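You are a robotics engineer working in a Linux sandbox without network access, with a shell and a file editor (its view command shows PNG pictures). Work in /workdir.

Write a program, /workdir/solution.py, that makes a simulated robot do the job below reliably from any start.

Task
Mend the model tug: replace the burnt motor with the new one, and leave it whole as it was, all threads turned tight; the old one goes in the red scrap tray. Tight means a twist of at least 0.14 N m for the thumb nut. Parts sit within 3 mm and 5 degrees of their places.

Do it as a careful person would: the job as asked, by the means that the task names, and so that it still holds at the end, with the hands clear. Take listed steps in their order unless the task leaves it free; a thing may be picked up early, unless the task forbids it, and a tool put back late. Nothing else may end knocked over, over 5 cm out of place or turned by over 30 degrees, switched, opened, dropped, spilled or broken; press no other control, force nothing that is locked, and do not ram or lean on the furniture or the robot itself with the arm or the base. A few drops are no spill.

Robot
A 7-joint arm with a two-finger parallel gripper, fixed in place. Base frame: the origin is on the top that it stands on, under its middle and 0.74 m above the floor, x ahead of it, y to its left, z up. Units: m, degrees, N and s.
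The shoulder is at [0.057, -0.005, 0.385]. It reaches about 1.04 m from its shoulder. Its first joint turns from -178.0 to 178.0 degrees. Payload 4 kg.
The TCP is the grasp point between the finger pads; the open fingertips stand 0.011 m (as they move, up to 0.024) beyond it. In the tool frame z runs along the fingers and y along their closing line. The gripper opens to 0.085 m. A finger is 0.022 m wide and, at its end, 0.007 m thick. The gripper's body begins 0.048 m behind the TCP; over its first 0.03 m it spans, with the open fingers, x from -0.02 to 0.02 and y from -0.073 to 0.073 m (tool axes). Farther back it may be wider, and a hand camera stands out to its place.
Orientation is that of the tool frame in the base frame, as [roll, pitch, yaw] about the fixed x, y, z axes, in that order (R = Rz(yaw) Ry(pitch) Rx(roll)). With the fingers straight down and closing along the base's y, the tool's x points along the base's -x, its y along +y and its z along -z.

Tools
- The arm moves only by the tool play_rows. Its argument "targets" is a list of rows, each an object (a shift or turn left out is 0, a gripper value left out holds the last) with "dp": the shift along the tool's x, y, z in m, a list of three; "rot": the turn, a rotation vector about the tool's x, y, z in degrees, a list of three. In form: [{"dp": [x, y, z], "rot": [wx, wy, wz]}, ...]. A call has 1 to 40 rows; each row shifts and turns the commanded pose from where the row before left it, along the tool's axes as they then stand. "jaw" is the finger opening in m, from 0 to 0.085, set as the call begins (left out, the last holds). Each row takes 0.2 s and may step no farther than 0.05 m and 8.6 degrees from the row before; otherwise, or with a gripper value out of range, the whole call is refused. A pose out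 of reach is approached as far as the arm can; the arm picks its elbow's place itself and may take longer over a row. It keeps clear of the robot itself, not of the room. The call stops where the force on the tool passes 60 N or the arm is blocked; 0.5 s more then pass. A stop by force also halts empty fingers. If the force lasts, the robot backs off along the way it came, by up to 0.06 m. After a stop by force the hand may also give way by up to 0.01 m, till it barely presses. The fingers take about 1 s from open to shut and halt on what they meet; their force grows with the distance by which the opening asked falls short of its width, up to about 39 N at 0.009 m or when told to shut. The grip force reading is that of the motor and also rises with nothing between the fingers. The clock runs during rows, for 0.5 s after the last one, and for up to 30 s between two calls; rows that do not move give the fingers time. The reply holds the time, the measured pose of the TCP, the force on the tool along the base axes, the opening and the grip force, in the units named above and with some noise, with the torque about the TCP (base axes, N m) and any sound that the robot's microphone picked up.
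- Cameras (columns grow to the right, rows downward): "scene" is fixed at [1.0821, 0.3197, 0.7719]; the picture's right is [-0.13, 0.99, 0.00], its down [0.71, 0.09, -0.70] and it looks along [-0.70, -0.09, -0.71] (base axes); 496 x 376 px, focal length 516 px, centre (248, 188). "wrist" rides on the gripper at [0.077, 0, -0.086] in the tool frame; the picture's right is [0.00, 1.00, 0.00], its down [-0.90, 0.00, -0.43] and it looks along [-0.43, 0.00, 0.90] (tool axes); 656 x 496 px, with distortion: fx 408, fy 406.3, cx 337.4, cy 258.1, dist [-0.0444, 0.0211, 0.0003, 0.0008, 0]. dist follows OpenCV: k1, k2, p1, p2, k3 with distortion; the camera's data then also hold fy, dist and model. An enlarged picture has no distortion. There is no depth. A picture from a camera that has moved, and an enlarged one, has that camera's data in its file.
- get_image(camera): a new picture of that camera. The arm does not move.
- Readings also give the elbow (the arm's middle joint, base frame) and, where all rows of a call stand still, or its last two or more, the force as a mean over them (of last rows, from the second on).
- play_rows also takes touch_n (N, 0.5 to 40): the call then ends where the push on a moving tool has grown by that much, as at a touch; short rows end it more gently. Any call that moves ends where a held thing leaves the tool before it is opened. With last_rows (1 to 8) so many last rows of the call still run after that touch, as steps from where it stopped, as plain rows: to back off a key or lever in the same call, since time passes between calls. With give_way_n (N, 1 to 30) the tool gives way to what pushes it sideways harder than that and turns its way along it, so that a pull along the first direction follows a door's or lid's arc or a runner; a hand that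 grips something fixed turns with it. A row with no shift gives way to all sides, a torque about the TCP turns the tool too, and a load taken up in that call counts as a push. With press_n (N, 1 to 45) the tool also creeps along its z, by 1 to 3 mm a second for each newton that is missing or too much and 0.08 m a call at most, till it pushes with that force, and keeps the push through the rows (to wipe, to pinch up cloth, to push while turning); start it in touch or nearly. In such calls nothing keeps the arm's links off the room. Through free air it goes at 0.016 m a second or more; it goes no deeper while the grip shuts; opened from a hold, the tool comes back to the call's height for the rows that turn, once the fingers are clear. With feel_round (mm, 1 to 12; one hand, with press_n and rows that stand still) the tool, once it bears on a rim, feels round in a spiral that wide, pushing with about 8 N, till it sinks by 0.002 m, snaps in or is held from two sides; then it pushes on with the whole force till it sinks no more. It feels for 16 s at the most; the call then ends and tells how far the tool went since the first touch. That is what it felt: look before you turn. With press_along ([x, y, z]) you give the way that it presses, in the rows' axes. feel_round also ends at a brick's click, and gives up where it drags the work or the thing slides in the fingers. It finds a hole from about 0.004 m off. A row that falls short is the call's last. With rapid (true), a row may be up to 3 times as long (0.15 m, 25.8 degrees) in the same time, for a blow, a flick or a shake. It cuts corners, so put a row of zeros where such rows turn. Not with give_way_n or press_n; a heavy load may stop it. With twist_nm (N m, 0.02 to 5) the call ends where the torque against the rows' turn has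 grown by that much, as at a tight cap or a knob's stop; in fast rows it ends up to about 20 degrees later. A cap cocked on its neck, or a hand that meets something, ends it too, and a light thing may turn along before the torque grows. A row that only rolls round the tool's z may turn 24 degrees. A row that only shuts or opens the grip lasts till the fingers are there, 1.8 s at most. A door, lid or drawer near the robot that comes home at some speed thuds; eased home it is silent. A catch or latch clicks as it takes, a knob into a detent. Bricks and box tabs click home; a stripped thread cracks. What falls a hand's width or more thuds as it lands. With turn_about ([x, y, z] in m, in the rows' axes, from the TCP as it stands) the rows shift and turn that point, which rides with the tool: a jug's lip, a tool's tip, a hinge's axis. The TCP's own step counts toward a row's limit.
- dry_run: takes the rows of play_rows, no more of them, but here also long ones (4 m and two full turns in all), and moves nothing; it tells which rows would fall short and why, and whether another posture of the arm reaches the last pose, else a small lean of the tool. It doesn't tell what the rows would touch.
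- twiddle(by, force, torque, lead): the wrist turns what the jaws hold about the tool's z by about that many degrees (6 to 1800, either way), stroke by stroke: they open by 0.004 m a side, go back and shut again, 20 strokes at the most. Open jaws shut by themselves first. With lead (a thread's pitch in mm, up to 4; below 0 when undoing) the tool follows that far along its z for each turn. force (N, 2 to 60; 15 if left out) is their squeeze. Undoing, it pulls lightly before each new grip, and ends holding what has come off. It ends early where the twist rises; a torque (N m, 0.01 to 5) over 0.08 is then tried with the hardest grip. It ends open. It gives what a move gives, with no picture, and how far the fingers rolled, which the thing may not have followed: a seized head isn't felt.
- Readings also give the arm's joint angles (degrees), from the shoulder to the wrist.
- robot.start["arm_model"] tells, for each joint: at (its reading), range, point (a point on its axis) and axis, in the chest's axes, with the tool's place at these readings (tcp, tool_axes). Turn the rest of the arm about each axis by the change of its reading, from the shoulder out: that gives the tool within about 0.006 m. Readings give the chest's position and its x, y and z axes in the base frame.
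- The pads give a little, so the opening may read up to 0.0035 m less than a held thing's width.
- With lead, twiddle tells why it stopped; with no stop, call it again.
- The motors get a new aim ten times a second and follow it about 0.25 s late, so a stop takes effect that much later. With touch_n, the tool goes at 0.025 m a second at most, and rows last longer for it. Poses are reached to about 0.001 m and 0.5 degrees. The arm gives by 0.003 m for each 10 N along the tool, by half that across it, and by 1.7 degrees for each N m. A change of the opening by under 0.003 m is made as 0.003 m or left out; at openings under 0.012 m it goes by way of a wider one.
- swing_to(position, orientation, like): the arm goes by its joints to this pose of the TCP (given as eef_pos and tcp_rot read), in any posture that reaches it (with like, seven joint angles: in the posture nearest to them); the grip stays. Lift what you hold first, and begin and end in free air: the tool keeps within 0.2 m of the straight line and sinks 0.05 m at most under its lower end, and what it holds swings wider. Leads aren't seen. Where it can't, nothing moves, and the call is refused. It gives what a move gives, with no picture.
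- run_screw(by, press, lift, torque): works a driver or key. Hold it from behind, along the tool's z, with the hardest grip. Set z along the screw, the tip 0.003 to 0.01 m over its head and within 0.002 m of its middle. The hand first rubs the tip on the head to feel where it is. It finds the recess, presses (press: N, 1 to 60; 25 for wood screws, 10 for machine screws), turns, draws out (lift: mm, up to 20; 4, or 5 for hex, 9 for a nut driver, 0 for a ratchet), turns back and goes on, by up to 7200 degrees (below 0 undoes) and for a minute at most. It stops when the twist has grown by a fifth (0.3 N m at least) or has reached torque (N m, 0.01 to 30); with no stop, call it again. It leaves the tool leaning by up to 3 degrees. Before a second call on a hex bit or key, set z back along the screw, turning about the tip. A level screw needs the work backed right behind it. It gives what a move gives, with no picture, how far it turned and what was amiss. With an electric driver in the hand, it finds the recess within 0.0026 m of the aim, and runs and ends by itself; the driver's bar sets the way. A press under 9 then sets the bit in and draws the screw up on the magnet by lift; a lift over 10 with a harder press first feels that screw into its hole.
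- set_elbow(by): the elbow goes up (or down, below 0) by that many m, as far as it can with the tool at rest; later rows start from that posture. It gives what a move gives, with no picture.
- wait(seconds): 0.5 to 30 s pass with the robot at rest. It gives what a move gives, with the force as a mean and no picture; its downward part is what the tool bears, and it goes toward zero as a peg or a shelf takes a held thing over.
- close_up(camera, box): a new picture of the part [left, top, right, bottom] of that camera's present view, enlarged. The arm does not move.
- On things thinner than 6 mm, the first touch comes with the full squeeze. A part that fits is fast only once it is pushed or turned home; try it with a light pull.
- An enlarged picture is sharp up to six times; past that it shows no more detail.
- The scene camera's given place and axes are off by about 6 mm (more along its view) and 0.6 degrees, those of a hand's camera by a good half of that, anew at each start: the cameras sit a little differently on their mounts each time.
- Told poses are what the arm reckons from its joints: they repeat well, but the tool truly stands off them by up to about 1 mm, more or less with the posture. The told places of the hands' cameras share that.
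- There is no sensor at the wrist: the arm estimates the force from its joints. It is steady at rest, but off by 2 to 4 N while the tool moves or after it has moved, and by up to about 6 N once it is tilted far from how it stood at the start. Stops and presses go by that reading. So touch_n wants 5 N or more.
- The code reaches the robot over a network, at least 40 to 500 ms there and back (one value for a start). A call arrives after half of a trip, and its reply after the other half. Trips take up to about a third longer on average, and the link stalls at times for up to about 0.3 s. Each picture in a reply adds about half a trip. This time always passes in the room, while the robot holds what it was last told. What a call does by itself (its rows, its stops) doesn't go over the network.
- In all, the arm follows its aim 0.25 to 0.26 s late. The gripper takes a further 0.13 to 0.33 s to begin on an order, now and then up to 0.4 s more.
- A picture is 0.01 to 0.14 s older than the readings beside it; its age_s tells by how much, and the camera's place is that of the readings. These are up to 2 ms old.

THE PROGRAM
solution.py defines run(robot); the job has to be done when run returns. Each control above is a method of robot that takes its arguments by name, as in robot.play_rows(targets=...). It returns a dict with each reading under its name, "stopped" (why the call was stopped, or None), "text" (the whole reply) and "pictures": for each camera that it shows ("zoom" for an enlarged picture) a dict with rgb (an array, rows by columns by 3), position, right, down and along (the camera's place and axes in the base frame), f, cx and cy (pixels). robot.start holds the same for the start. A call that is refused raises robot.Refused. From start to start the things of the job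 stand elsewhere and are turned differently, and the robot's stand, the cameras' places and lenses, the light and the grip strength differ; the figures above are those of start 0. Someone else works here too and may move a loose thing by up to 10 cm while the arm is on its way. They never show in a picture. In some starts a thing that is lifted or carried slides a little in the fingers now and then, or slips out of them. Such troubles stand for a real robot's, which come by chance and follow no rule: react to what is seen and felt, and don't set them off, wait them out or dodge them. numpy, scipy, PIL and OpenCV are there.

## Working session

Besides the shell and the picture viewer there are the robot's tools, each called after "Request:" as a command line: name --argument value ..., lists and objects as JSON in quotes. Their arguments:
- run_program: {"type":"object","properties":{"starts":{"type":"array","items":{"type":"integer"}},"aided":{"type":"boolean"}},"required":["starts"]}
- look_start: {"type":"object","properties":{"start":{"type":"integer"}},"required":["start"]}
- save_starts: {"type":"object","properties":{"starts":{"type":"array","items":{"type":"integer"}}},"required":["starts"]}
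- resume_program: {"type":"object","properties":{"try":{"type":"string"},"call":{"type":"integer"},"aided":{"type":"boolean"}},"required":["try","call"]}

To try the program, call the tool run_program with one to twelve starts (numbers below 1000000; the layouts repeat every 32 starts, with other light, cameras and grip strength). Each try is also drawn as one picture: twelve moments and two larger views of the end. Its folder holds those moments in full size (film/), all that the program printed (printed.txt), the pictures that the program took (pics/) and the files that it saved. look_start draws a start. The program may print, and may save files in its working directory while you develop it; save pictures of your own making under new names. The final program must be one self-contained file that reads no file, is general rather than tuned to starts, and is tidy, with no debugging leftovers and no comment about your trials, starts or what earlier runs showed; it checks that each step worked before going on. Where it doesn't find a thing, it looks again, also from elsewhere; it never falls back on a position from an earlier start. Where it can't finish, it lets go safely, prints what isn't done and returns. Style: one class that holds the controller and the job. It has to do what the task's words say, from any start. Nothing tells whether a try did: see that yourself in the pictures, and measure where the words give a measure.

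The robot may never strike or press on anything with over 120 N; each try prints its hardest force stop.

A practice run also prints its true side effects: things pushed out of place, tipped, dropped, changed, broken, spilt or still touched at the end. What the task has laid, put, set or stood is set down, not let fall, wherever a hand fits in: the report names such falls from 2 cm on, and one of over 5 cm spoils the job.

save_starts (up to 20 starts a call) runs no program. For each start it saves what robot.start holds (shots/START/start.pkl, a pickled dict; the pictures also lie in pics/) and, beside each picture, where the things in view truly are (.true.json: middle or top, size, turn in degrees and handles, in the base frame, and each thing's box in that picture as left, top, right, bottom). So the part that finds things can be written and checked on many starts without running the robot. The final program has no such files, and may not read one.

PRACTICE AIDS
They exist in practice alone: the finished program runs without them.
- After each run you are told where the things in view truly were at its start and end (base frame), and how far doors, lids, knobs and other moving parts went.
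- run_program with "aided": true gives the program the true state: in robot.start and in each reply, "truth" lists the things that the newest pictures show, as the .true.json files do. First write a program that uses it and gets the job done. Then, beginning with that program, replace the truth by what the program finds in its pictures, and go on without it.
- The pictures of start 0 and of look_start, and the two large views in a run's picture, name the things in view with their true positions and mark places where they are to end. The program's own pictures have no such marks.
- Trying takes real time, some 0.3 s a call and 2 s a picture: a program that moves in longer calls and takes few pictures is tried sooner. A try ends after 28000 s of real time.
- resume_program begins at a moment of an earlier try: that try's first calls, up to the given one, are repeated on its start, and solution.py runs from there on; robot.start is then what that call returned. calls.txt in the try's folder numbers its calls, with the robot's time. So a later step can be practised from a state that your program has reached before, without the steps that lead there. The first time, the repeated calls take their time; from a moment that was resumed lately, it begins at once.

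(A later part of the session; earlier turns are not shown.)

```bash
cd /workdir && cat src/e_planning.py && sed -n 1,330p src/f_robot.py
```

```text
# ---------------------------------------------------------------- planning

SHOULDER = np.array([0.06, 0.0, 0.385])
WRIST_BEHIND_TCP = 0.3095
HAND_CAMERA = np.array([0.077, 0.0, -0.086])
ROBOT_STAND = shape([prism(circle(115, corners=16), 0, 63), box(-115, 124, -130, 225, 62, 105),
                     prism(circle(70, 60, 0, 8), 105, 450), prism(circle(45, -45, 165, 8), 105, 700)], 12)
# The repair board that the tug stands on, the table, and the room that the hand leaves to the leaflet.
BOARD = shape([box(-380, 380, -210, 150, 0, 10)], 50)
TABLE = shape([box(-900, 900, -900, 900, -50, 0)], 100)
LEAFLET = shape([prism([(160, 0), (420, 0), (420, 275), (352, 275)], -300, 360, at=ALONG_X)], 30)
CELL = 0.01
CELLS = np.array([[(x * CELL, y * CELL, MAT_TOP) for x in range(-36, 37)] for y in range(-24, 25)])
SEARCH_GRID = np.array([(x * CELL, y * CELL, 0.02) for x in range(-45, 46, 5) for y in range(-25, 16, 5)])
SLANTS = np.array([pose(pitch=tilt) for tilt in np.unique(np.outer((1, -1), (0, 8, 16, 24, 32, 39, 45, 51, 58, 64)))])


def twist(tools):
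    """Heading of tools that point more or less down."""
    return np.degrees(np.arctan2(tools[..., 1, 0] + tools[..., 0, 1], tools[..., 0, 0] - tools[..., 1, 1]))


def wrist(tools):
    return tools[..., :3, 3] - WRIST_BEHIND_TCP * tools[..., :3, 2] - SHOULDER


def last_joint(tools):
    """About the angle at which the arm's last joint stands for these tool poses."""
    return wrap(twist(tools) - bearing(wrist(tools)))


def strain(tools, steepest):
    """Cost of tool poses, in degrees of tilt; infinite where the arm can't get there."""
    tilt = np.degrees(np.arccos(np.clip(-tools[..., 2, 2], -1, 1)))
    reach, roll = np.linalg.norm(wrist(tools), axis=-1), abs(last_joint(tools))
    cost = (tilt + 2 * np.maximum(tilt - 46, 0) + 0.1 * roll + np.maximum(roll - 150, 0)
            + 500 * (np.maximum(0.28 - reach, 0) + np.maximum(reach - 0.69, 0)))
    return np.where((tilt <= steepest) & (reach > 0.255) & (reach < 0.72), cost, np.inf)


def lowest_tip(tools, width):
    """Height of the lowest corner of the fingertips."""
    return (tools[..., 2, 3] + tip_reach(width) * tools[..., 2, 2] - 0.011 * abs(tools[..., 2, 0])
            - (width / 2 + 0.0073) * abs(tools[..., 2, 1]))


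def between(start, target, joint, count):
    """Poses on the way round the arm's foot to a target; the last joint, now at joint, stays in its range."""
    joint = joint + wrap(last_joint(start) - joint)
    turn = last_joint(target) - joint + wrap(bearing(wrist(target)) - bearing(wrist(start)))
    a, b = shifted(start, -SHOULDER), shifted(target, -SHOULDER)
    swing = wrap(bearing(b[:3, 3]) - bearing(a[:3, 3]))
    way = []
    for share in np.arange(1, count + 1) / count:
        mixed = (1 - share) * pose(yaw=swing * share) @ a + share * pose(yaw=swing * (share - 1)) @ b
        at = leant(-UP, unit(mixed[:3, 2])) @ pose(roll=180, yaw=twist(start) + turn * share)
        way.append(shifted(at, SHOULDER + mixed[:3, 3]))
    return way


def alike(tools, other):
    return (abs(tools - other) < (0.3, 0.3, 0.3, 0.01)).all((-2, -1))


def rows_along(start, path, step, turn):
    """Rows that lead through some poses, in steps of at most so many metres and degrees."""
    rows = []
    for target in path:
        change = inverse(start) @ target
        shift, spin = change[:3, 3], Rotation.from_matrix(change[:3, :3]).as_rotvec()
        count = int(max(np.linalg.norm(shift) / step, np.degrees(np.linalg.norm(spin)) / turn)) + 1
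        rows += [{"dp": Rotation.from_rotvec(-spin * k / count).apply(shift / count).tolist(),
                  "rot": np.degrees(spin / count).tolist()} for k in range(count)]
        start = target
    return rows


def height_range(name, at):
    heights = carry(at, PARTS[name].form.outer)[:, 2]
    return heights.min(), heights.max()


def grips_for(name, at):
    """All ways to pinch a thing where it lies, each with the tool's pose in the thing's frame."""
    thing, floor, grips = PARTS[name], height_range(name, at)[0], []
    signs = (1,) if thing.twins is ROUND else (1, -1)
    for (axis, width, centre, bites, cost), twin, sign in product(thing.pinches, thing.twins, signs):
        across, middle = sign * (at @ twin)[:3, axis], carry(at @ twin, np.multiply(centre, MM))
        if abs(across[2]) > 0.75:
            continue
        down = unit(across * across[2] - UP)
        upright = np.eye(4)
        upright[:3] = np.c_[np.cross(across, down), across, down, middle]
        for slanted, bite, aside in product(upright @ SLANTS, bites, (0, 5, -5)):
            tool = shifted(slanted, slanted[:3, :3] @ (aside * MM, 0, bite * MM - tip_reach(width * MM)))
            spared = max(0.0, floor + 1.3 * MM - lowest_tip(tool, width * MM))
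            left, off_centre = bite + spared * tool[2, 2] / MM, abs(aside + spared * tool[2, 0] / MM)
            if left > -1 and off_centre < 10:
                grips.append(SimpleNamespace(at=inverse(at) @ raised(tool, spared), twin=twin, width=width * MM,
                                             cost=cost + 3 * (bites[0] - left) + off_centre))
    return grips


def placing_costs(name, poses, grips, rolls, seated):
    """For each pose and grip: the cost of setting a thing down so, and how far the fingers keep it off the ground."""
    holds = np.array([inverse(grip.twin) @ grip.at for grip in grips])
    widths = np.array([grip.width for grip in grips])
    costs, drops = [], []
    for at in poses:
        tools = at @ holds
        drops.append(np.maximum(height_range(name, at)[0] + 1.2 * MM - lowest_tip(tools, widths), 0))
        cost = 4000 * drops[-1] + strain(tools, 30 if seated else 66) + 0.1 * abs(last_joint(tools) - rolls)
        costs.append(np.where(drops[-1] < (0.002 if seated else 0.006), cost, np.inf))
    return np.array(costs), np.array(drops)


def presses_for(name, at):
    """Tool poses at which the shut fingertips bear on top of a thing, the easiest first."""
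    form = PARTS[name].form
    tops = carry(at, form.skin)[form.outward @ at[2, :3] > 0.7]
    tools = np.array([pose(*top, 0, tilt, yaw) @ pose(roll=180) @ pose(z=-tip_reach(0))
                      for top, tilt, yaw in product(tops[::1 + len(tops) // 25], (0, 15, 30, 45), range(0, 360, 30))])
    tips = tools[:, :3, 3] + tip_reach(0) * tools[:, :3, 2]
    tools[:, 2, 3] += tips[:, 2] - lowest_tip(tools, 0)
    costs = strain(tools, 66) + 1000 * np.linalg.norm(tips - at[:3, 3], axis=1)
    return tools[np.argsort(costs)[:np.isfinite(costs).sum()]]


def mat_in_view(view, points):
    """Tells which points are seen to be bare mat."""
    pixels = project(view, points)
    inside = in_frame(view, pixels, 4)
    u, v = np.round(pixels[inside]).astype(int).T
    inside[inside] = tint_likeness(view, view.rgb[v, u])[0] > 0.5
    return inside


def footprint(name, at, origin, size):
    """Mask of the board's cells that a thing covers; origin is the cell of the board's origin."""
    mask = np.zeros(size, np.uint8)
    cells = carry(at, PARTS[name].form.outer)[:, :2] / CELL + origin
    return cv2.fillConvexPoly(mask, cv2.convexHull(np.round(cells).astype(np.int32)), 1)


def free_spots(name, at, ways, world, board, bare):
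    """Places on the bare mat for a thing to lie in some ways, clear of all else: (cost, pose)."""
    def want_of_room(blocked, wanted):
        room = CELL * cv2.distanceTransform((blocked == 0).astype(np.uint8), cv2.DIST_L2, 5)
        return np.where(blocked, 1e6, 1000 * np.maximum(wanted - room, 0))

    crowding = want_of_room(~bare, 0.025) + sum(
        want_of_room(footprint(other, inverse(board) @ place, -CELLS[0, 0, :2] / CELL, bare.shape),
                     0.05 if other == "hull" else 0.065) for other, place in world.items())
    points = carry(board, CELLS)
    trouble = (100 * np.linalg.norm(points[..., :2] - at[:2, 3], axis=-1)
               + 500 * np.maximum(abs(np.linalg.norm((points - SHOULDER)[..., :2], axis=-1) - 0.48) - 0.15, 0))
    spots = []
    for way in ways:
        costs = trouble + cv2.dilate(crowding, footprint(name, way, (9, 9), (19, 19)))
        for _ in range(4):
            cost, _, cell, _ = cv2.minMaxLoc(costs)
            cv2.circle(costs, cell, 8, 1e6, -1)
            if cost < 1e6:
                place = resting(PARTS[name].form, board @ shifted(way, CELLS[cell[1], cell[0]]), MAT_TOP)
                askance = abs(wrap(bearing(place[:3, 0]) - bearing(place[:3, 3] - SHOULDER)))
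                spots.append((cost + 3 * tipped(name, way) + 0.12 * askance * (PARTS[name].twins is not ROUND), place))
    return spots


# ---------------------------------------------------------------- the robot and its job

SURE = 0.45
RETREAT = 0.07
PITCH = 1.0 * MM
THREAD = 6.0 * MM
STROKE = 315
NUT_WIDTH, NUT_OPENING = 21 * MM, 33 * MM
# Heights over its seat (mm) at which a part is lined up; the last is just clear of what it goes onto.
STATIONS = {"deckhouse": (60, 13), "wheelhouse": (22, 12), "funnel": (23, 13), "clamp": (32, 22),
            "new motor": (25, 15), "fore nut": (18, 8), "aft nut": (18, 8)}
DECK_BERTHS = {"fore nut": pose(0.086, 0, 0.079), "aft nut": pose(-0.086, 0, 0.079)}


class TugMender:
    """Keeps track of where every thing is, moves the arm and does the job.

    InterruptedError tells of a mishap after which a step is tried again,
    RuntimeError of one that ends the job.
    """

    def __init__(self, robot):
        self.robot = robot
        self.world = {}
        self.missing = {}
        self.held, self.load, self.width = None, {}, 0.0
        self.mount, self.board = np.eye(4), None
        self.bare = np.zeros(CELLS.shape[:2], bool)
        self.fixtures, self.keep_out = [(ROBOT_STAND, np.eye(4))], []
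        self.shunned = []
        self.note(robot.start)
        self.aim = self.tool

    # ------------------------------------------------------------ the job

    def run(self):
        steps = [("find the tug, the tray and the new motor", self.survey),
                 ("take the deckhouse off", lambda: self.move_deckhouse("aside")),
                 ("take the fore nut off", lambda: self.bring("fore nut", "aside")),
                 ("take the aft nut off", lambda: self.bring("aft nut", "aside")),
                 ("take the clamp off", lambda: self.bring("clamp", "aside")),
                 ("lay the burnt motor in the tray", lambda: self.bring("burnt motor", "tray")),
                 ("put the new motor in", lambda: self.bring("new motor", "seat")),
                 ("put the clamp back", lambda: self.bring("clamp", "seat")),
                 ("screw the fore nut on", lambda: self.screw_on("fore nut")),
                 ("screw the aft nut on", lambda: self.screw_on("aft nut")),
                 ("tighten the nuts", self.tighten_nuts),
                 ("put the deckhouse back", lambda: self.move_deckhouse("seat"))]
        for index, (_, step) in enumerate(steps):
            try:
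                self.insist(step, 4)
            except (RuntimeError, self.robot.Refused) as reason:
                print(f"Stopped: {reason}. Not done:", "; ".join(words for words, _ in steps[index:]))
                break
        else:
            print("The tug is mended.")
        self.stand_clear()

    def insist(self, step, times):
        """Tries a step till it passes without a mishap."""
        for _ in range(times):
            try:
                self.find_missing()
                return step()
            except InterruptedError as mishap:
                print(f"Trying again: {mishap}.")
        raise RuntimeError("the same step failed too often")

    def survey(self):
        """Finds the tug, sets the hand camera right by it and finds the tray and the new motor."""
        scene, tug = self.spot_tug()
        self.board = tug
        self.world = {"hull": tug}
        for name, (parent, seat) in SEATS.items():
            if name != "new motor":
                self.world[name] = self.world[parent] @ seat
        self.travel(tug @ pose(z=0.32, roll=180), 0.085)
        views = [self.look()]
        score, closer = find_tug(views[0], tug)
        if score < 0.4:
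            raise InterruptedError("the tug is not where it seemed to be")
        for yaw in (-80, 80, 0):
            self.travel(closer @ pose(z=0.215, roll=180, yaw=yaw))
            views.append(self.look())
        mount, exact, misfit = calibrate(views, closer)
        if misfit > 1.2:
            raise InterruptedError("the views of the tug don't agree")
        self.mount, self.board = mount, exact
        self.relocate("hull", exact)
        self.fixtures += [(BOARD, exact), (TABLE, exact)]
        self.keep_out = [(LEAFLET, exact)]
        self.bare = np.any([mat_in_view(view, carry(exact, CELLS)) for view in views], 0)
        scene.at = exact @ inverse(tug) @ scene.at
        for name in ("tray", "new motor"):
            at = best(guess for view in (scene, views[0]) for guess in self.sightings([view], name, (BOARD, exact)))[1]
            self.missing[name] = (exact if at is None else at, {})

    def spot_tug(self):
        """A view from afar and the tug's pose in it; the arm swings aside to give other views."""
        for swing in (0, 50, -100, 150, -200):
            if swing:
                self.travel(shifted(pose(yaw=swing) @ shifted(self.aim, -SHOULDER), SHOULDER))
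            for camera in ("scene", "wrist"):
                view = self.look(camera)
                score, tug = find_tug(view)
                if score > 0.6:
                    return view, tug
        raise RuntimeError("the tug is nowhere to be seen")

    def move_deckhouse(self, where):
        self.bring("deckhouse", where)
        for name in ("wheelhouse", "funnel"):
            self.bring(name, "seat")

    def stand_clear(self):
        """Sets down what is held and lifts the open hand away."""
        try:
            if self.held:
                self.put(self.held, *self.plan(self.held, None)[1:])
        except (InterruptedError, RuntimeError, self.robot.Refused) as mishap:
            print(f"Setting down on the spot: {mishap}.")
        try:
            if self.held:
                self.lower(at_height(self.aim, MAT_TOP), (8,))
                self.let_go(self.width + 0.012)
            self.move([at_height(self.aim, max(0.26, self.aim[2, 3]))])
        except (InterruptedError, self.robot.Refused) as mishap:
            print(f"The hand may not be clear: {mishap}.")

    # ------------------------------------------------------------ bringing things to their places

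    def bring(self, name, where):
        """Gets a thing to its seat, into the tray or aside, by way of other grips where need be."""
        failures = 0
        for _ in range(14):
            try:
                if not self.held:
                    self.find_missing()
                    if self.is_at(name, where):
                        return
                    if self.on_stud(name):
                        self.unscrew(name)
                stuck = self.held and (self.missing or failures > 1)
                move = self.plan(name, None if stuck else where)
                if not move:
                    self.drag(name)
                    continue
                if not self.held:
                    self.pick(name, move[0])
                self.put(name, *move[1:])
                if stuck:
                    self.lose(name)
                failures = 0
            except InterruptedError as mishap:
                failures = failures + 1 if self.held else 0
                print(f"Trying again: {mishap}.")
        raise RuntimeError(f"the {name} would not go to its place")

    def is_at(self, name, where):
        at = self.world[name]
        if where == "tray":
            inside = carry(inverse(self.world["tray"]) @ at, PARTS[name].form.outer)
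            return (abs(inside[:, :2]) < (0.058, 0.043)).all() and inside[:, 2].min() < TRAY_FLOOR + 0.004
        if where == "aside":
            berthed = name in DECK_BERTHS and distance(at, self.world["hull"] @ DECK_BERTHS[name]) < 0.012
            return tipped(name, at) < 3 and (berthed or height_range(name, at)[0] < MAT_TOP + 0.002)
        if name in STUDS:
            return self.on_stud(name)
        off, angle = mismatch(name, at, self.seat_of(name))
        return off < 2.2 * MM and angle < 3.5

    def on_stud(self, name):
        if name not in STUDS:
            return False
        at = inverse(self.seat_of(name)) @ self.world[name]
        return np.linalg.norm(at[:2, 3]) < 3 * MM and abs(at[2, 3] - THREAD / 2) < THREAD and lean(at) < 15

    def seat_of(self, name):
        parent, seat = SEATS[name]
        return self.world[parent] @ seat

    def places(self, name, at, where):
        """Where a thing may be put from a pose: (cost, the thing that it is put on or None, pose on that)."""
        thing = PARTS[name]
        ways = [pose(yaw=yaw) @ rest for rest in thing.rests if round(lean(rest)) % 90 == 0 for yaw in range(0, 360, 15)]
        if where == "seat":
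            parent, seat = SEATS[name]
            return [(0, parent, raised(seat, THREAD * (name in STUDS)) @ twin) for twin in thing.twins]
        if where == "tray":
            return [(abs(x) + tipped(name, way) / 2, "tray", resting(thing.form, shifted(way, (x * MM, 0, 0)), TRAY_FLOOR))
                    for way in ways for x in (0, -15, 15) if abs(way[2, 0]) < 0.5]
        if where == "aside" and name in DECK_BERTHS and at[2, 3] > DECK_TOP:
            return [(0, "hull", DECK_BERTHS[name] @ twin) for twin in thing.twins]
        steepest = {"aside": 1, "more upright": tipped(name, at) - 40, "mat": 181}[where]
        ways = [way for way in ways if tipped(name, way) < steepest]
        spots = free_spots(name, at, ways, self.obstacles(name), self.board, self.bare)
        return [(cost, None, spot) for cost, spot in spots]

    def plan(self, name, where):
        """The easiest move that the arm can make: (grip, the thing to put it on, pose on that), or None.

        It leads to the goal, or else to a spot on the mat with a way on; what is held may go to any spot.
        """
        self.unwind()
        at, too_far = self.things()[name], []
        for goals in [(where, None), ("mat", where)] * bool(where) + [("mat", None)] * bool(self.held):
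            for grip, parent, place in islice(self.moves(name, at, self.held and self.grip(), *goals), 150):
                tools = [at @ grip.at] * (not self.held) + [self.placed(parent, place) @ grip.at]
                if not any(alike(tool, other) for tool in tools for other in too_far):
                    if self.reaches(tools):
                        return grip, parent, place
                    too_far.append(tools[-1] if self.reaches(tools[:1]) else tools[0])
        if self.held:
            raise RuntimeError(f"there is no room to set the {name} down")
        return None

    def moves(self, name, at, hold, where, then=None):
        """Yields the moves for which the hand has room, the easiest first, from a pose and any grip or a given hold.

        If a later goal is named, the thing has to get on to that from its place, or at least be set more upright.
        """
        places = self.places(name, at, where)
        grips = [hold] if hold else grips_for(name, at) if places else []
        if not (places and grips):
            return
        poses = [self.placed(parent, place) for _, parent, place in places]
        tools = np.array([at @ grip.at for grip in grips])
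        efforts = np.array([grip.cost for grip in grips]) + (0 if hold else strain(tools, 66) + self.aversion(tools))
        costs, drops = placing_costs(name, poses, grips, self.roll_now() if hold else last_joint(tools), where == "seat")
        costs += efforts + np.array([cost for cost, *_ in places])[:, None]
        can_pick = cache(lambda index: hold or self.access(name, at, grips[index], slanting=True))
        can_stay = cache(lambda goal: where == "seat" or self.fits(name, poses[goal]))
        leads_on = cache(lambda goal: not then or any(next(self.moves(name, poses[goal], None, later), None)
                                                      for later in (then, "more upright")))
        faces, dead_ends = np.array(poses)[:, 2, :3], np.zeros(len(poses), bool)
        pairs = (divmod(flat, len(grips)) for flat in np.argsort(costs, None)[:np.isfinite(costs).sum()])
        for goal, index in islice(((goal, index) for goal, index in pairs
                                   if not dead_ends[goal] and can_pick(index) and can_stay(goal)), 2000):
            grip, (_, parent, place) = grips[index], places[goal]
            if self.access(name, poses[goal] @ inverse(grip.twin), grip, drops[goal, index]):
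                if leads_on(goal):
                    yield grip, parent, place @ inverse(grip.twin)
                else:
                    dead_ends[goal], same_face = True, faces @ faces[goal] > 0.9
                    dead_ends |= same_face & (dead_ends[same_face].sum() >= 40)

    def grip(self):
        return SimpleNamespace(at=inverse(self.load[self.held]), twin=np.eye(4), width=self.width, cost=0.0)

    def placed(self, parent, place):
        return self.world[parent] @ place if parent else place

    def aversion(self, tools):
        """Extra cost of grips like those that have failed."""
        failures = sum(alike(tools, other) for other in self.shunned)
        return np.where(failures < 3, 15 * failures, np.inf)

    def access(self, name, at, grip, drop=0.0, slanting=False):
        """How the hand gets to a thing at a pose and away: (its opening, the way out), or None.

        The way out is straight up or else, if it may be slanting, back along the fingers or flatter still.
        """
        others = self.obstacles(name)
        things = others | {other: at @ place for other, place in self.group(name).items()}
        tool = raised(at @ grip.at, drop)
        if not self.has_room([(hand_shapes(round(grip.width / MM))[1], tool)], others, MM):
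            return None
        for way in [UP] + [-tool[:3, 2], unit(-tool[:3, 2] * (1, 1, 0.3))] * slanting:
            shifts = [way * share * RETREAT for share in (0, 0.15, 0.35, 0.65, 1)]
            shifts += [shifts[-1] + UP * height for height in (0.04, 0.08) if way is not UP]
            load = [(PARTS[name].form, shifted(at, shift)) for shift in shifts[2:]]
            if at[2, 3] > DECK_TOP or self.has_room(load, others, 2 * MM, wary=False):
                for opening in np.minimum(grip.width + np.array([0.016, 0.008]), 0.085):
                    hand = hand_shapes(round(opening / MM))[1]
                    if self.has_room([(hand, shifted(tool, shift)) for shift in shifts], things, MM):
                        return opening, way
        return None

    def fits(self, name, at):
        return self.has_room([(PARTS[name].form, raised(at, 3 * MM))], self.obstacles(name), 2 * MM, wary=False)

    def obstacles(self, name):
        """All that is in the way of a thing; what is missing may still be where it was."""
        things = self.world | {other: last @ place for last, group in self.missing.values()
                               for other, place in group.items()}
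        return {other: at for other, at in things.items() if other not in self.group(name)}

    def has_room(self, shapes, things, margin, wary=True):
        obstacles = [(PARTS[name].form, at) for name, at in things.items()] + self.fixtures + self.keep_out * wary
        return all(gap(*placed, *obstacle, margin) >= margin for placed in shapes for obstacle in obstacles)

    def reaches(self, tools):
        """Asks the arm whether it gets to some poses in turn, each from above."""
        path, joint = [self.aim], self.joint
        for tool in tools:
            path += between(path[-1], raised(tool, 0.08), joint, 6) + [tool, raised(tool, 0.08)]
            joint = last_joint(tool)
        try:
            return "would fall short" not in self.robot.dry_run(targets=rows_along(self.aim, path[1:], 1.0, 170))
        except self.robot.Refused:
            return False

    def pick(self, name, grip):
        """Grips a thing and draws it out of where it sits."""
        planned = self.world[name] @ grip.at
        opening, way = self.access(name, self.world[name], grip, slanting=True)
        hover = way * (self.headroom(name, planned, grip.width) if way is UP else RETREAT)
        self.travel(shifted(planned, hover), opening)
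        view = self.look()
        if name in self.riders("hull"):
            self.follow("hull", view)
        self.follow(name, view)
        tool = self.world[name] @ grip.at
        if distance(tool, planned) > 4 * MM or turn_between(tool, planned) > 6:
            raise InterruptedError(f"the {name} has moved")
        self.shunned.append(tool)
        self.align(shifted(tool, hover))
        if self.lower(tool, (10, 10), way=way) > 1.5 * MM:
            self.move([shifted(tool, hover)])
            self.lose(name)
            raise InterruptedError(f"the fingers met something beside the {name}")
        self.align(tool)
        self.set_jaw(0.0)
        if abs(self.opening - grip.width) > 2.5 * MM:
            self.set_jaw(opening)
            self.move([shifted(tool, hover)])
            self.lose(name)
            raise InterruptedError(f"the fingers did not close on the {name}")
```

```bash
cd /workdir && sed -n 330,790p src/f_robot.py
```

```text
            raise InterruptedError(f"the fingers did not close on the {name}")
        score, at = track(self.look(), name, self.world[name], self.world)
        if score > SURE:
            self.relocate(name, at)
        self.take_up(name)
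        if self.lift(UP * 0.015 if way is UP else hover, 14):
            self.lower(tool, (14,), way=way)
            self.let_go(opening)
            self.move([shifted(tool, hover)])
            raise InterruptedError(f"the {name} does not come up")
        self.shunned.pop()

    def put(self, name, parent, place):
        """Lines the held thing up, sets it down by feel, lets go and sees where it stands."""
        seated = parent == SEATS[name][0] and distance(place, SEATS[name][1]) < 0.01
        stations = np.multiply(STATIONS[name] if seated else (25,), MM)

        def tool(height):
            return raised(self.placed(parent, place), height) @ inverse(self.load[name])

        self.travel(tool(stations[0]))
        for height in stations:
            if self.lower(tool(height), (8, 8)) > 2 * MM:
                raise InterruptedError(f"the {name} met something on its way in")
            view = self.look()
            if parent and in_sight(view, parent, self.things()) > 0.2:
                self.follow(parent, view)
            if not self.follow_load(view) and seated:
                raise InterruptedError(f"the {name} can't be made out between the fingers")
            self.align(tool(height), 3 if seated else 1)
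        floor = height_range(name, self.placed(parent, place))[0]
        drop = max(0.0, floor - lowest_tip(tool(0), self.width))
        short = self.lower(tool(drop), (8, 20) if seated else (7, 7), 0.004)
        if short > (1.8 if seated else 5) * MM:
            self.bare &= np.linalg.norm(carry(self.board, CELLS) - tool(0)[:3, 3], axis=-1) > 0.05
            raise InterruptedError(f"the {name} stops {short / MM:.0f} mm short of its place")
        access = self.access(name, self.placed(parent, place), self.grip(), drop + MM)
        self.let_go(access[0] if access else self.width + 0.008)
        self.relocate(name, self.placed(parent, place))
        self.move([raised(self.aim, self.headroom(name, self.aim, self.width))])
        view = self.look()
        if parent:
            self.follow(parent, view)
        for other in self.group(name):
            self.follow(other, view)

    def drag(self, name):
        """Draws a thing that can't be gripped into the open, under the shut fingertips."""
        tool, shift = self.plan_drag(name)
        self.set_jaw(0.0)
        self.travel(raised(tool, RETREAT))
        self.relocate(name, shifted(self.world[name], shift))
        self.lose(name)
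        if self.lower(tool, (8, 8), 0.004) < 3 * MM:
            self.move([raised(self.aim, -2 * MM)])
            self.move([shifted(self.aim, shift)], 0.004)
        self.move([raised(self.aim, RETREAT)])

    def plan_drag(self, name):
        """Where to press on a thing, and the shift along its level that gives it the most room."""
        form, at, others = PARTS[name].form, self.world[name], self.obstacles(name)
        shapes = [(PARTS[other].form, place) for other, place in others.items()] + self.fixtures + self.keep_out
        level = height_range(name, at)[0] - MM

        def room(shift):
            return min(gap(form, shifted(at, shift + UP * 0.05), *placed, 0.04) for placed in shapes)

        shifts = [length * pose(yaw=yaw)[:3, 0] for length, yaw in product((0.035, 0.07), range(0, 360, 20))]
        shifts = [shift for shift in shifts if room(shift) > room(0) and borne(others, name, at[:3, 3] + shift, level, MM)
                  and all(self.fits(name, shifted(at, shift * share)) for share in (0.25, 0.5, 0.75, 1))]
        shifts.sort(key=lambda shift: 0.2 * abs(carry(inverse(self.board), at[:3, 3] + shift)[1]) - room(shift))
        for shift, tool in product(shifts[:6], presses_for(name, at)):
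            path = [shifted(tool, shift * k / 4 + UP * rise) for k in range(5) for rise in (0, 0.03, RETREAT)]
            if self.has_room([(hand_shapes(0)[1], each) for each in path], others, 2 * MM) and self.reaches([tool]):
                return tool, shift
        raise RuntimeError(f"there is no way to move the {name}")

    def headroom(self, name, tool, width):
        """How far a tool has to rise for its fingers to be well above a thing."""
        top = max(height_range(other, self.world[other])[1] for other in self.group(name))
        return max(0.035, top + 0.015 - lowest_tip(tool, width))

    def take_up(self, name):
        self.load = {other: inverse(self.tool) @ self.world.pop(other) for other in self.group(name)}
        self.held, self.width = name, self.opening

    def let_go(self, opening):
        self.world, self.held, self.load = self.things(), None, {}
        self.set_jaw(min(opening, 0.085))

    # ------------------------------------------------------------ the nuts

    def over_nut(self, name, height, yaw):
        """The tool's pose for turning a nut that stands so high on its stud.

        The light hull creeps along with the fingers, so they aim a little towards where it first stood.
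        """
        x, y, z = self.seat_of(name)[:3, 3]
        back = np.clip((self.board @ SEATS[name][1])[:2, 3] - (x, y), -0.4 * MM, 0.4 * MM)
        return pose(*back + (x, y), z + height - 2 * MM + tip_reach(NUT_WIDTH), roll=180, yaw=yaw)

    def see_nut(self, name):
        """Measures the hull anew, and how far up its stud a nut stands."""
        view = self.look()
        self.follow("hull", view)
        score, at = best(refit([view], name, raised(self.seat_of(name), z * MM), self.world, (0.2, 0.2, 2, 0, 0, 0))
                         for z in (0, 2, 4, 6))
        if score < SURE:
            self.lose(name)
            raise InterruptedError(f"the {name} is not on its stud")
        self.world[name] = at
        return at[2, 3] - self.seat_of(name)[2, 3]

    def straddle_nut(self, name):
        """Brings the open fingers down round a nut; returns how far up its stud it stands."""
        self.unwind()
        yaw = bearing(self.seat_of(name)[:3, 3] - SHOULDER) + np.clip(self.roll_now(), -120, 120)
        self.travel(self.over_nut(name, 0.035, yaw), NUT_OPENING)
        height = self.see_nut(name)
        self.align(self.over_nut(name, 0.035, yaw), 1)
        if self.lower(self.over_nut(name, height, yaw), (10, 10)) > 2 * MM:
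            raise InterruptedError(f"the fingers met something beside the {name}")
        return height

    def grip_nut(self, name, height, joint, press):
        """Winds the open hand to an angle of the last joint, shuts it on a nut and bears down with press (N).

        Returns the nut's height, as reckoned from the turns so far unless the picture tells otherwise.
        """
        self.roll(self.joint - joint)
        seen = self.see_nut(name)
        height = np.clip(height, seen - 0.7 * MM, seen + 0.7 * MM)
        self.align(self.over_nut(name, height, twist(self.aim)), 2)
        self.set_jaw(0.0)
        if abs(self.opening - NUT_WIDTH) > 2.5 * MM:
            self.set_jaw(NUT_OPENING)
            raise InterruptedError(f"the fingers did not close on the {name}")
        if press:
            self.move([raised(self.aim, -0.3 * MM * press)])
        return height

    def release_nut(self, press):
        if press:
            self.move([raised(self.aim, 0.3 * MM * press)], jaw=NUT_OPENING)
        self.set_jaw(NUT_OPENING)

    def unscrew(self, name):
        """Turns a nut off its stud and ends holding it."""
        self.straddle_nut(name)
        height = 0.0
        for _ in range(14):
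            press = 10 if height < 0.5 * MM else 0
            height = self.grip_nut(name, height, -STROKE / 2, press) + STROKE / 360 * PITCH
            self.roll(-STROKE, PITCH)
            self.world[name] = raised(self.seat_of(name), min(height, THREAD))
            if height > THREAD + 0.1 * MM:
                start = self.tool
                self.take_up(name)
                if not self.lift(UP * 0.008, 7):
                    return
                self.lower(start, (10,))
                self.let_go(NUT_OPENING)
            self.release_nut(press)
        raise RuntimeError(f"the {name} does not come off")

    def screw_on(self, name):
        """Sets a nut on its stud and runs it down till it is nearly home."""
        self.bring(name, "seat")
        height = self.straddle_nut(name)
        height = THREAD if height > THREAD - MM else height
        for _ in range(11):
            if height < 0.5 * MM:
                return
            height = self.grip_nut(name, height, STROKE / 2, 5)
            angle = np.clip(45 * ((height - 0.2 * MM) / PITCH * 8 // 1), 0, STROKE)
            self.roll(angle, PITCH)
            height -= angle / 360 * PITCH
            self.release_nut(5)
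        self.bring(name, "aside")
        raise InterruptedError(f"the {name} does not take the thread")

    def tighten_nuts(self):
        """Tightens the nuts by turns till one is found tight already, since the clamp rocks on the motor."""
        for visit, name in enumerate(["aft nut", "fore nut"] * 4):
            if self.tighten(name) < 90 and visit > 1:
                return
        raise RuntimeError("the nuts don't stay tight")

    def tighten(self, name):
        """Turns a nut in small steps till its corners prise the fingers apart; returns the angle.

        Against the full grip that takes some 0.3 N m, once the fingers lie on the nut's narrowest width.
        """
        height = self.straddle_nut(name)
        for stroke in range(4):
            self.grip_nut(name, height, STROKE / 2, 10)
            openings = [self.opening]
            for angle in range(13, STROKE, 13):
                self.roll(13, PITCH)
                openings.append(self.opening)
                low = np.flatnonzero(np.less(openings, min(openings) + 0.2 * MM))[-1]
                bedded = max(openings[:low + 1]) - openings[low] > 0.6 * MM
                if self.opening - openings[low] > (0.6 if bedded else 1.2) * MM:
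                    self.release_nut(10)
                    return stroke * STROKE + angle
            self.release_nut(10)
        raise RuntimeError(f"the {name} turns without getting tight")

    # ------------------------------------------------------------ knowing where things are

    def things(self):
        return self.world | {name: self.tool @ at for name, at in self.load.items()}

    def riders(self, name):
        """The things that move along with the hull or the deckhouse."""
        things = self.things()
        if name == "hull":
            aboard = {other: (inverse(things[name]) @ at)[:3, 3] for other, at in self.world.items()}
            return [other for other, (x, y, z) in aboard.items() if abs(x) < 0.14 and abs(y) < 0.05 and z > 0.06]
        return [other for other, (parent, seat) in SEATS.items()
                if parent == name and other in things and distance(things[other], things[name] @ seat) < 0.008]

    def group(self, name):
        """A thing and its riders, with their poses in its frame."""
        things = self.things()
        return {other: inverse(things[name]) @ things[other] for other in [name] + self.riders(name)}

    def relocate(self, name, at):
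        self.world.update({other: at @ place for other, place in self.group(name).items()})

    def lose(self, name):
        group = self.group(name)
        self.missing[name] = (self.world[name], group)
        for other in group:
            del self.world[other]

    def look(self, camera="wrist"):
        view = develop(self.note(self.robot.get_image(camera=camera))["pictures"][camera], self.tool)
        if camera == "wrist":
            view.at = view.told @ self.mount
            view.screens = [(hand_shapes(round(self.opening / MM))[0], self.tool, 1.5 * MM), (ROBOT_STAND, np.eye(4), 0)]
        return view

    def look_at(self, point, away, joint):
        """A view of a point from about so far away, with the last joint near an angle."""
        self.unwind()
        yaw = bearing(point - SHOULDER)
        tools = np.array([pose(*point, 0, tilt, yaw) @ pose(roll=180, yaw=joint + more) @ pose(z=-away - back)
                          for tilt, more, back in product(range(-30, 51, 10), range(-180, 180, 30), (0, 0.04, 0.08))])
        shapes = blockers(self.world, None) + [(ROBOT_STAND, np.eye(4), 0.015)]
        blind = [any(hidden(point[None], carry(tool, HAND_CAMERA), *placed)[0] for placed in shapes) for tool in tools]
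        costs = (strain(tools, 55) + 0.4 * abs(wrap(last_joint(tools) - joint)) + 80 * np.array(blind)
                 + 500 * np.linalg.norm(tools[:, :3, 3] - point, axis=1))
        for index in np.argsort(costs)[:40]:
            if self.has_room([(hand_shapes(85)[1], tools[index])], self.world, 0.015) and self.reaches([tools[index]]):
                with suppress(InterruptedError):
                    self.travel(tools[index], 0.085)
                break
        return self.look()

    def follow(self, name, view):
        """Measures anew a thing that should be about where it was."""
        score, at = track(view, name, self.world[name], self.things())
        if score < SURE:
            self.lose(name)
            raise InterruptedError(f"the {name} is not where it was")
        self.relocate(name, at)

    def follow_load(self, view):
        score, at = track_held(view, self.held, self.tool @ self.load[self.held], self.things())
        if score > SURE - 0.05:
            self.load = {other: inverse(self.tool) @ at @ place for other, place in self.group(self.held).items()}
        return score > SURE - 0.05

    def find_missing(self):
        for _ in range(12):
            if not self.missing:
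                return
            self.locate(next(iter(self.missing)))
        raise RuntimeError("things keep going astray")

    def locate(self, name):
        """Seeks a thing where it last was, then farther and farther off, and makes sure of it from two sides."""
        last, group = self.missing[name]
        size = np.linalg.norm(PARTS[name].form.high)
        for joint in (0, 130, -130):
            unseen, mistakes = self.hiding_places(last), []
            while len(unseen):
                view = self.look_at(unseen[0], 0.2, joint)
                shapes = [(form, at, 0.008) for form, at, _ in blockers(self.world, name) + view.screens]
                unseen = unseen[1:][~unblocked(view, unseen[1:], shapes, 60)]
                score, guess = best(found for found in self.sightings([view], name, (BOARD, self.board))
                                    if all(distance(found[1], wrong) > 0.015 for wrong in mistakes))
                if score < SURE - 0.05:
                    continue
                mistakes.append(guess)
                views = [self.look_at(guess[:3, 3], 0.06 + size, joint + turn) for turn in (50, -50)]
                area = PARTS[name].form, guess
                score, at = best(self.sightings(views, name, area) + self.sightings(views[::-1], name, area))
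                if at is not None and PARTS[name].pinches:
                    score, at = shake(views, name, score, at, self.world)
                if score > SURE + 0.05:
                    del self.missing[name]
                    self.world.update({other: at @ place for other, place in (group | {name: np.eye(4)}).items()})
                    return self.review(views, name)
        raise RuntimeError(f"the {name} is nowhere to be seen")

    def hiding_places(self, last):
        """Free points on and round the board, beginning with the one where a thing last was."""
        points = carry(self.board, SEARCH_GRID)
        for placed in [(ROBOT_STAND, np.eye(4))] + [(PARTS[name].form, at) for name, at in self.world.items()]:
            points = points[clearance(points, *placed) > 0.008]
        first = at_height(last, np.clip(last[2, 3], 0.02, 0.08))[:3, 3]
        return np.r_[[first], points[np.argsort(np.linalg.norm(points - first, axis=1))]]

    def sightings(self, views, name, area):
        found = [(score, at) for score, at in seek(views, name, self.world, area)
                 if not buried(name, at, self.fixtures)]
        if name in SEATS and SEATS[name][0] in self.world and self.seat_is_free(name):
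            found.append(refit(views, name, self.seat_of(name), self.world, (1, 1, 0, 0, 0, 2)))
        return found

    def seat_is_free(self, name):
        return all(distance(at, self.seat_of(name)) > 0.004 for at in self.world.values())

    def review(self, views, found):
        """Checks the other things that some views should show."""
        for name in list(self.world):
            if name in self.world and name != found:
                view = max(views, key=lambda view: in_sight(view, name, self.world))
                if in_sight(view, name, self.world) > 0.5:
                    score, at = track(view, name, self.world[name], self.world)
                    if score < SURE - 0.05:
                        self.lose(name)
                    elif distance(at, self.world[name]) > 2 * MM:
                        self.relocate(name, at)

    # ------------------------------------------------------------ moving

    def note(self, reply):
        if "eef_pos" in reply:
            self.reply = reply
            self.tool = pose(*reply["eef_pos"], *reply["tcp_rot"])
            self.opening, self.joint = reply["opening"], reply["joint angles"][6]
        return reply

    def play(self, rows, end, **options):
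        """Plays rows that lead to a pose; tells whether a touch or twist that was watched for ended them."""
        for first in range(0, len(rows), 40):
            reply = self.note(self.robot.play_rows(targets=rows[first:first + 40], **options))
            stop, short = reply["stopped"], any(key.startswith("out of reach") for key in reply)
            if stop or short:
                break
        astray = distance(self.tool, end) > 0.008 or turn_between(self.tool, end) > 5
        if astray and not (stop or short):
            self.swing(self.tool, reply["joint angles"])
        self.aim = self.tool if stop or short or astray else end
        if self.held and (self.opening < self.width - 0.004 or "left the tool" in (stop or "")):
            name = self.held
            self.let_go(self.width + 0.016)
            self.lose(name)
            self.note(self.robot.wait(seconds=1.5))
            raise InterruptedError(f"the {name} slipped out of the fingers")
        if stop and options.keys() & {"touch_n", "twist_nm"}:
            return True
        if stop or astray:
            raise InterruptedError(stop or "the arm did not get there")
        return False

    def move(self, path, step=0.035, **options):
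        return self.play(rows_along(self.aim, path, step, 8.0), path[-1], **options)

    def roll_now(self):
        """The tool's roll as last_joint reckons it, on the side to which the last joint is wound."""
        return self.joint + wrap(last_joint(self.tool) - self.joint)

    def roll(self, angle, pitch=0.0, **options):
        """Turns the tool about its axis, following a thread of this pitch."""
        count, sink = int(abs(angle) / 24) + 1, pitch * angle / 360
        return self.play([{"dp": [0, 0, float(sink / count)], "rot": [0, 0, float(angle / count)]}] * count,
                         self.aim @ pose(z=sink, yaw=angle), **options)

    def set_jaw(self, opening):
        self.play([{}], self.aim, jaw=float(opening))

    def travel(self, target, opening=None):
        """Goes straight up, across no higher than it takes to clear everything, and straight down."""
        turn = abs(last_joint(target) - self.joint) + turn_between(self.aim, target) / 4
        way = between(self.aim, target, self.joint, int(max(distance(self.aim, target) / 0.03, turn / 15)) + 1)
        shapes = [(hand_shapes(round((opening or self.opening) / MM))[1], np.eye(4))]
        shapes += [(PARTS[name].form, at) for name, at in self.load.items()]
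        level = max(self.aim[2, 3], target[2, 3], 0.2 * bool(self.missing))
        for tool in way:
            level = next((z for z in np.arange(level, 0.28, 0.005) if self.has_room(
                [(form, at_height(tool, z) @ at) for form, at in shapes], self.world, 0.012)), level)
        if level > self.aim[2, 3] + MM:
            self.move([at_height(self.aim, level)])
        for stage in np.array_split(way, min(len(way), 1 + int(lean(inverse(self.aim) @ target) / 25))):
            self.move([at_height(tool, level) for tool in stage], **({"jaw": float(opening)} if opening else {}))
            if lean(self.aim) < 155 or self.reply["elbow"][2] < 0.5:
                self.note(self.robot.set_elbow(by=0.3))
        if level > target[2, 3] + MM:
            self.move([target])
        if opening and abs(self.opening - opening) > 0.003:
            self.set_jaw(opening)

    def swing(self, target, like):
        """Goes to a pose by the joints, into a posture like some angles; tells whether there was a way."""
        turn = Rotation.from_matrix(target[:3, :3]).as_euler("xyz", degrees=True)
        with suppress(self.robot.Refused):
            self.note(self.robot.swing_to(position=target[:3, 3].tolist(), orientation=turn.tolist(), like=like))
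            self.aim = self.tool
            return True
        return False

    def unwind(self):
        """Swings the arm back into its plain posture, high over the tug, if its wrist has turned over."""
        if abs(self.reply["joint angles"][4]) > 100:
            with suppress(InterruptedError):
                self.move([at_height(self.aim, 0.4)])
            heading = float(bearing(self.board[:3, 3] - SHOULDER))
            for tilt, yaw in product((0, 30, 55), (0, 60, -60)):
                home = pose(*SHOULDER, yaw=heading) @ pose(0.44 + 0.0027 * tilt, 0, 0.015, 0, -tilt) @ pose(roll=180, yaw=yaw)
                if self.swing(home, [heading, 20, 0, 100, 0, 60 - tilt, yaw]):
                    return

    def align(self, target, times=3):
        """Steers by the measured pose till the tool stands at a target close by."""
        for _ in range(times):
            miss = target[:3, 3] - self.tool[:3, 3]
            if np.linalg.norm(miss * (1, 1, 0.5)) < 0.4 * MM and turn_between(target, self.tool) < 0.4:
                return
            self.aim = self.tool
            self.move([target], 0.01)

    def lower(self, target, forces, beyond=0.0, way=UP):
        """Sinks by feel as deep as a target, or a little beyond, pushing with each force in turn.

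        It goes against the way out; returns how far is left.
        """
        def left():
            return (self.tool - target)[:3, 3] @ way

        for force in forces:
            end = shifted(self.aim, -way * (left() + beyond))
            if left() < 1.2 * MM or not self.move([end], 0.003 if beyond else 0.005, touch_n=force):
                break
        return left()

    def lift(self, shift, force):
        """Draws the held thing out; tells whether it is held back."""
        return self.move([shifted(self.aim, shift)], 0.003, touch_n=force)


def run(robot):
    TugMender(robot).run()
```

```bash
cd /workdir && cat dev/t_house.py; echo ------; cat dev/sc_house.py; echo ------; cat dev/base.py; echo ------; cat dev/debug.py; echo -----; cat dev/crop.py; ls runs | tail -40; du -sh runs; df -h /workdir | tail -1
```

```text
"""t_house.py name : single-view seek on logged pictures of fallen deckhouse parts"""
exec(open('/workdir/dev/base.py').read())
SETS=[('035_start0',[13,14,15]),('035_start1',[13,14]),('035_start7',[13,14,15,17,22]),('035_start2',[13,14,15]),('035_start4',[13,14,15]),('035_start5',[13,14,15]),('034_start155',[13,14,16,17,18]),('030_start138',[13,14,16,17,18])]+[('036_start%d'%s,[7,8]) for s in (0,1,2,4,5,7,9,11)]
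import os
if not os.path.exists('/tmp/house.pkl'):
    pickle.dump([(r,i,L[i]) for r,ii in SETS for L in [geo.log(r)] for i in ii if i<len(L)],open('/tmp/house.pkl','wb'))
D=pickle.load(open('/tmp/house.pkl','rb'))
def rel(b,at):
    d=inverse(b)@at; return '(%.0f %.0f %.0f|%.0f)'%(*d[:3,3]*1000,lean(d))
def world_of(v): return {n:a for n,a in v.things.items() if n not in('deckhouse','funnel','wheelhouse')}
if __name__=='__main__' and len(sys.argv)>1:
    name=sys.argv[1]; out=[]
    for r,i,l in D:
        v=logview(l)
        if name not in v.truth or not in_frame(v,project(v,v.truth[name][:3,3]),15): continue
        F=[f for f in seek([v],name,world_of(v),(BOARD,v.board)) if not buried(name,f[1],[(BOARD,v.board),(TABLE,v.board)])]
        good=best(f for f in F if distance(f[1],v.truth[name])<0.012); bad=best(f for f in F if distance(f[1],v.truth[name])>=0.02)
        out.append('%s%s:%d %.2f/%.2f%s'%(r[1:3],r[9:],i,good[0],bad[0],'' if good[1] is None else ' l%.0f'%lean(good[1])))
    print(' | '.join(out))
------
def scenario(m):
    """lets the deckhouse fall on its way off and on"""
    rng=np.random.default_rng(int(abs(sum(m.robot.start['joint angles']))*10)+int(m.robot.start['pictures']['scene']['rgb'].sum()%1000)+SEED)
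    state={}; move=m.move
    def move2(path,step=0.035,**o):
        if 'armed' in state and m.held and len(path)>1:
            share=state.pop('armed'); a=m.aim; k=int(share*len(path)); 
            mid=shifted(path[k],(a[:3,3]+share*(path[-1][:3,3]-a[:3,3]))-path[k][:3,3])
            move([mid],step); det('DROP',m.held,_rel(m.things()[m.held])); print('drop at',_rel(m.things()[m.held])); w=m.width
            move([mid],step,jaw=min(0.085,w+0.012)); m.robot.wait(seconds=0.5); m.set_jaw(0.0)
        return move(path,step,**o)
    m.move=move2
    m.insist(m.survey,4)
    try:
        for where in ('aside','seat'):
            state['armed']=rng.uniform(0.03,0.97); t=m.reply['t']
            m.insist(lambda:m.move_deckhouse(where),4); print(where,'ok %.0fs'%(m.reply['t']-t))
    except RuntimeError as e: print('FAIL',e)
    m.stand_clear()
SEED=0
------
import sys, pickle, time, json, glob; sys.path.insert(0,'/workdir/dev')
import geo
for f in sorted(glob.glob('/workdir/src/[a-f]_*.py')): exec(compile(open(f).read(),f,'exec'))
np.set_printoptions(precision=2, suppress=True, linewidth=170)
NAMES={'tug hull':('hull',(0,0,-0.062)),'tug deckhouse':('deckhouse',(0,0,-0.0045)),'tug wheelhouse':('wheelhouse',(0,0,-0.0025)),'yellow funnel':('funnel',(0,0,0)),'thumb nut':('fore nut',(0,0,0)),"thumb nut'":('aft nut',(0,0,0)),'blue motor clamp':('clamp',(0,0,0)),'new motor':('new motor',(0.0055,0,0)),'burnt motor':('burnt motor',(0.0055,0,0)),'red scrap tray':('tray',(0,0,-0.021))}
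def truths(tr):
    if not tr: return {}
    if isinstance(tr,list):
        d={}
        for t in tr: d[t['name']+"'"*(t['name'] in d)]=t
        tr=d
    return {m:pose(*tr[n]['centre'],yaw=tr[n]['yaw'])@pose(*off) for n,(m,off) in NAMES.items() if n in tr and 'centre' in tr[n]}
def logview(l):
    v=mkview(l); v.at=v.told@l['mount']; v.things=l['things']; v.board=l['board']; v.held=l['held']; return v
def mkview(l):
    T=np.eye(4); T[:3,:3]=l['R']; T[:3,3]=l['p']; v=develop(l['pic'],T)
    v.screens=[(hand_shapes(round(l['o']*1000))[0],T,0.0015),(ROBOT_STAND,np.eye(4),0)]; v.tag=l['tag']; v.truth=truths(l['truth']); v.o=l['o']
    return v
def draw(v,items,sc=2):
    im=cv2.resize(v.rgb[...,::-1].astype(np.uint8),None,fx=sc,fy=sc,interpolation=cv2.INTER_CUBIC)
    for form,at,others in items:
        i=seen_edges(v,form,at,others)
        for p in project(v,carry(at,form.rim[i])): cv2.circle(im,tuple(np.round(((p+0.5)*sc-0.5)*16).astype(int)),12,(255,0,255),-1,16,4)
    return im
def montage(ims,n):
    h=max(i.shape[0] for i in ims); w=max(i.shape[1] for i in ims); o=[np.pad(i,((0,h-i.shape[0]),(0,w-i.shape[1]),(0,0))) for i in ims]
    while len(o)%n: o.append(o[0]*0)
    cv2.imwrite('/workdir/view/a.png',np.vstack([np.hstack(o[i:i+n]) for i in range(0,len(o),n)]))
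def err(a,b):
    d=inverse(b)@a; return np.r_[d[:3,3]*1000,Rotation.from_matrix(d[:3,:3]).as_rotvec(degrees=True)]
def setview(e):
    l=dict(e['l']); l['pic']=dict(l['pic'])
    if l['pic']['rgb'].ndim<3: l['pic']['rgb']=cv2.imdecode(l['pic']['rgb'],1)
    v=mkview(l); v.at=v.told@e['mount']; return v
------


# ======== DEV ONLY ========
import pickle, time, traceback, warnings; warnings.filterwarnings("ignore", "Gimbal")
np.set_printoptions(precision=1, suppress=True, linewidth=200)
_F = open('detail.txt', 'w'); _LOG = []; _S = {}
def det(*a): print('%6.1f' % _S['m'].reply['t'], *a, file=_F, flush=True)
def _rel(at):
    m = _S['m']; b = np.eye(4) if m.board is None else m.board
    if at is None: return None
    d = inverse(b) @ at
    return '(%.1f %.1f %.1f|%.1f %.1f %.1f)' % (*d[:3, 3] * 1000, *Rotation.from_matrix(d[:3, :3]).as_euler('xyz', degrees=True))
def _fmt(x):
    if isinstance(x, np.ndarray) and x.shape == (4, 4): return _rel(x)
    if isinstance(x, SimpleNamespace): return 'grip w%.0f c%.0f' % (x.width * 1000, getattr(x, 'cost', 0)) if hasattr(x, 'width') else '#%d' % x.n if hasattr(x, 'n') else '.'
    if isinstance(x, (float, np.floating)): return '%.4g' % x
    if isinstance(x, (tuple, list)): return '[' + ' '.join(str(_fmt(y)) for y in x[:4]) + ']'
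    if isinstance(x, dict): return ''
    return x
_NAMES = {'tug deckhouse': ('deckhouse', (0, 0, -0.0045)), 'thumb nut': ('nut', (0, 0, 0)), 'blue motor clamp': ('clamp', (0, 0, 0)), 'new motor': ('new motor', (0.0055, 0, 0)), 'burnt motor': ('burnt motor', (0.0055, 0, 0)), 'tug hull': ('hull', (0, 0, -0.062))}
def _wrap(owner, name, extra=None):
    f = owner[name] if isinstance(owner, dict) else getattr(owner, name)
    def g(*a, **k):
        t = time.process_time(); b = a if isinstance(owner, dict) else a[1:]
        if name == 'track' and _S.get('in'): return f(*a, **k)
        _S['in'] = name == 'seek'
        try: r = f(*a, **k); _S['in'] = False
        except BaseException as e:
            det(name, *map(_fmt, b), '!!', repr(e)[:150]); raise
        t = time.process_time() - t
        det(name, *map(_fmt, b), '->', _fmt(sorted(r, key=lambda g: -g[0])[:3] if name == 'seek' else r), extra(_S['m']) if extra else '', 'cpu%.0f' % t if t > 1.5 else ''); return r
    if isinstance(owner, dict): owner[name] = g
    else: setattr(owner, name, g)
_look = TugMender.look
def _look2(m, camera='wrist'):
    r = m.note(m.robot.get_image(camera=camera)); real = m.robot
    m.robot = SimpleNamespace(get_image=lambda camera: r)
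    try: v = _look(m, camera)
    finally: m.robot = real
    p = dict(r['pictures'][camera]); p['rgb'] = cv2.imencode('.png', p['rgb'])[1]; v.n = len(_LOG)
    _LOG.append(dict(tag='%.0f' % m.reply['t'], pic=p, p=m.tool[:3, 3], R=m.tool[:3, :3], o=m.opening, truth=r.get('truth'), things=m.things(), mount=m.mount, board=m.board, held=m.held))
    return v
TugMender.look = _look2
_note = TugMender.note
def _note2(m, r):
    _S['m'] = m; _note(m, r)
    if r.get('sound'): det('SOUND', r['sound'])
    if r.get('stopped') and 'as much as was asked' not in r['stopped']: det('STOP', r['stopped'][:120])
    if 'out of reach, approached as far as the arm can' in r: det('SHORT', r['out of reach, approached as far as the arm can'])
    return r
TugMender.note = _note2
_play = TugMender.play
def _play2(m, rows, end, **o):
    j = m.reply['joint angles']
    try: return _play(m, rows, end, **o)
    except InterruptedError as e:
        if 'get there' in str(e): det('ASTRAY', _rel(m.tool), 'wanted', _rel(end), 'rows', len(rows), j, m.reply['joint angles'], m.reply['text'][:300].replace('\n', ' '))
        raise
TugMender.play = _play2
_roll = TugMender.roll
def _roll2(m, angle, *a, **k):
    r = _roll(m, angle, *a, **k)
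    if angle == 13: _S.setdefault('seq', []).append('%.1f:%.2f' % (m.opening * 1000, m.reply['moment'][2]))
    return r
TugMender.roll = _roll2
for n in ('track', 'track_held', 'seek', 'find_tug', 'calibrate'): _wrap(globals(), n)
for n in ('plan', 'pick', 'put', 'see_nut', 'unscrew', 'locate', 'bring', 'lift', 'take_up', 'drag', 'plan_drag', 'swing'): _wrap(TugMender, n)
_wrap(TugMender, 'lower', lambda m: str(m.reply['wrist_force']))
_wrap(TugMender, 'tighten', lambda m: ' '.join(_S.pop('seq', [])))
_wrap(TugMender, 'travel', lambda m: 'j3 %.0f j5 %.0f j6 %.0f j7 %.0f pred %.0f' % (*[m.reply['joint angles'][k] for k in (2,4,5,6)], last_joint(m.tool)))
_reach = TugMender.reaches
def _reach2(m, tools):
    r = _reach(m, tools)
    if not r: det('unreachable', _fmt(tools))
    return r
TugMender.reaches = _reach2
def run(robot):
    m = TugMender(robot)
    try: (scenario(m) if 'scenario' in globals() else m.run())
    except Exception: traceback.print_exc(limit=-4)
    finally: pickle.dump(_LOG, open('log.pkl', 'wb')); print('t', m.reply['t'], 'pics', len(_LOG))
-----
"""crop.py name half ncols run:i,j ... : enlarged crops round a thing, plain and with the believed outline"""
exec(open('/workdir/dev/base.py').read())
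name,half,n=sys.argv[1],int(sys.argv[2]),int(sys.argv[3]); ims=[]
for a in sys.argv[4:]:
    run,idx=a.split(':'); L=geo.log(run)
    for i in map(int,idx.split(',')):
        v=logview(L[i]); at=next(l['things'][name] for l in L[i:] if name in l['things'])
        u,w=np.round(project(v,at[:3,3])).astype(int); sc=3
        im=draw(v,[],sc); im=np.pad(im,((half*sc,)*2,(half*sc,)*2,(0,0)))[w*sc:(w+2*half)*sc,u*sc:(u+2*half)*sc].copy()
        cv2.putText(im,f'{run[4:]}:{i}',(3,14),0,0.5,(255,0,255),1); ims.append(im)
montage(ims,n)
027_start7
027_start8
028_start0
028_start1
028_start2
028_start3
028_start4
028_start5
029_start2
030_start131
030_start138
030_start146
030_start147
030_start155
030_start157
031_start155
032_start0
033_start0
034_start131
034_start155
034_start167
034_start177
034_start200
034_start206
034_start211
034_start222
035_start0
035_start1
035_start2
035_start4
035_start5
035_start7
036_start0
036_start1
036_start11
036_start2
036_start4
036_start5
036_start7
036_start9
6.3G	runs
/dev/vda        252G  9.1G   73G  12% /
```

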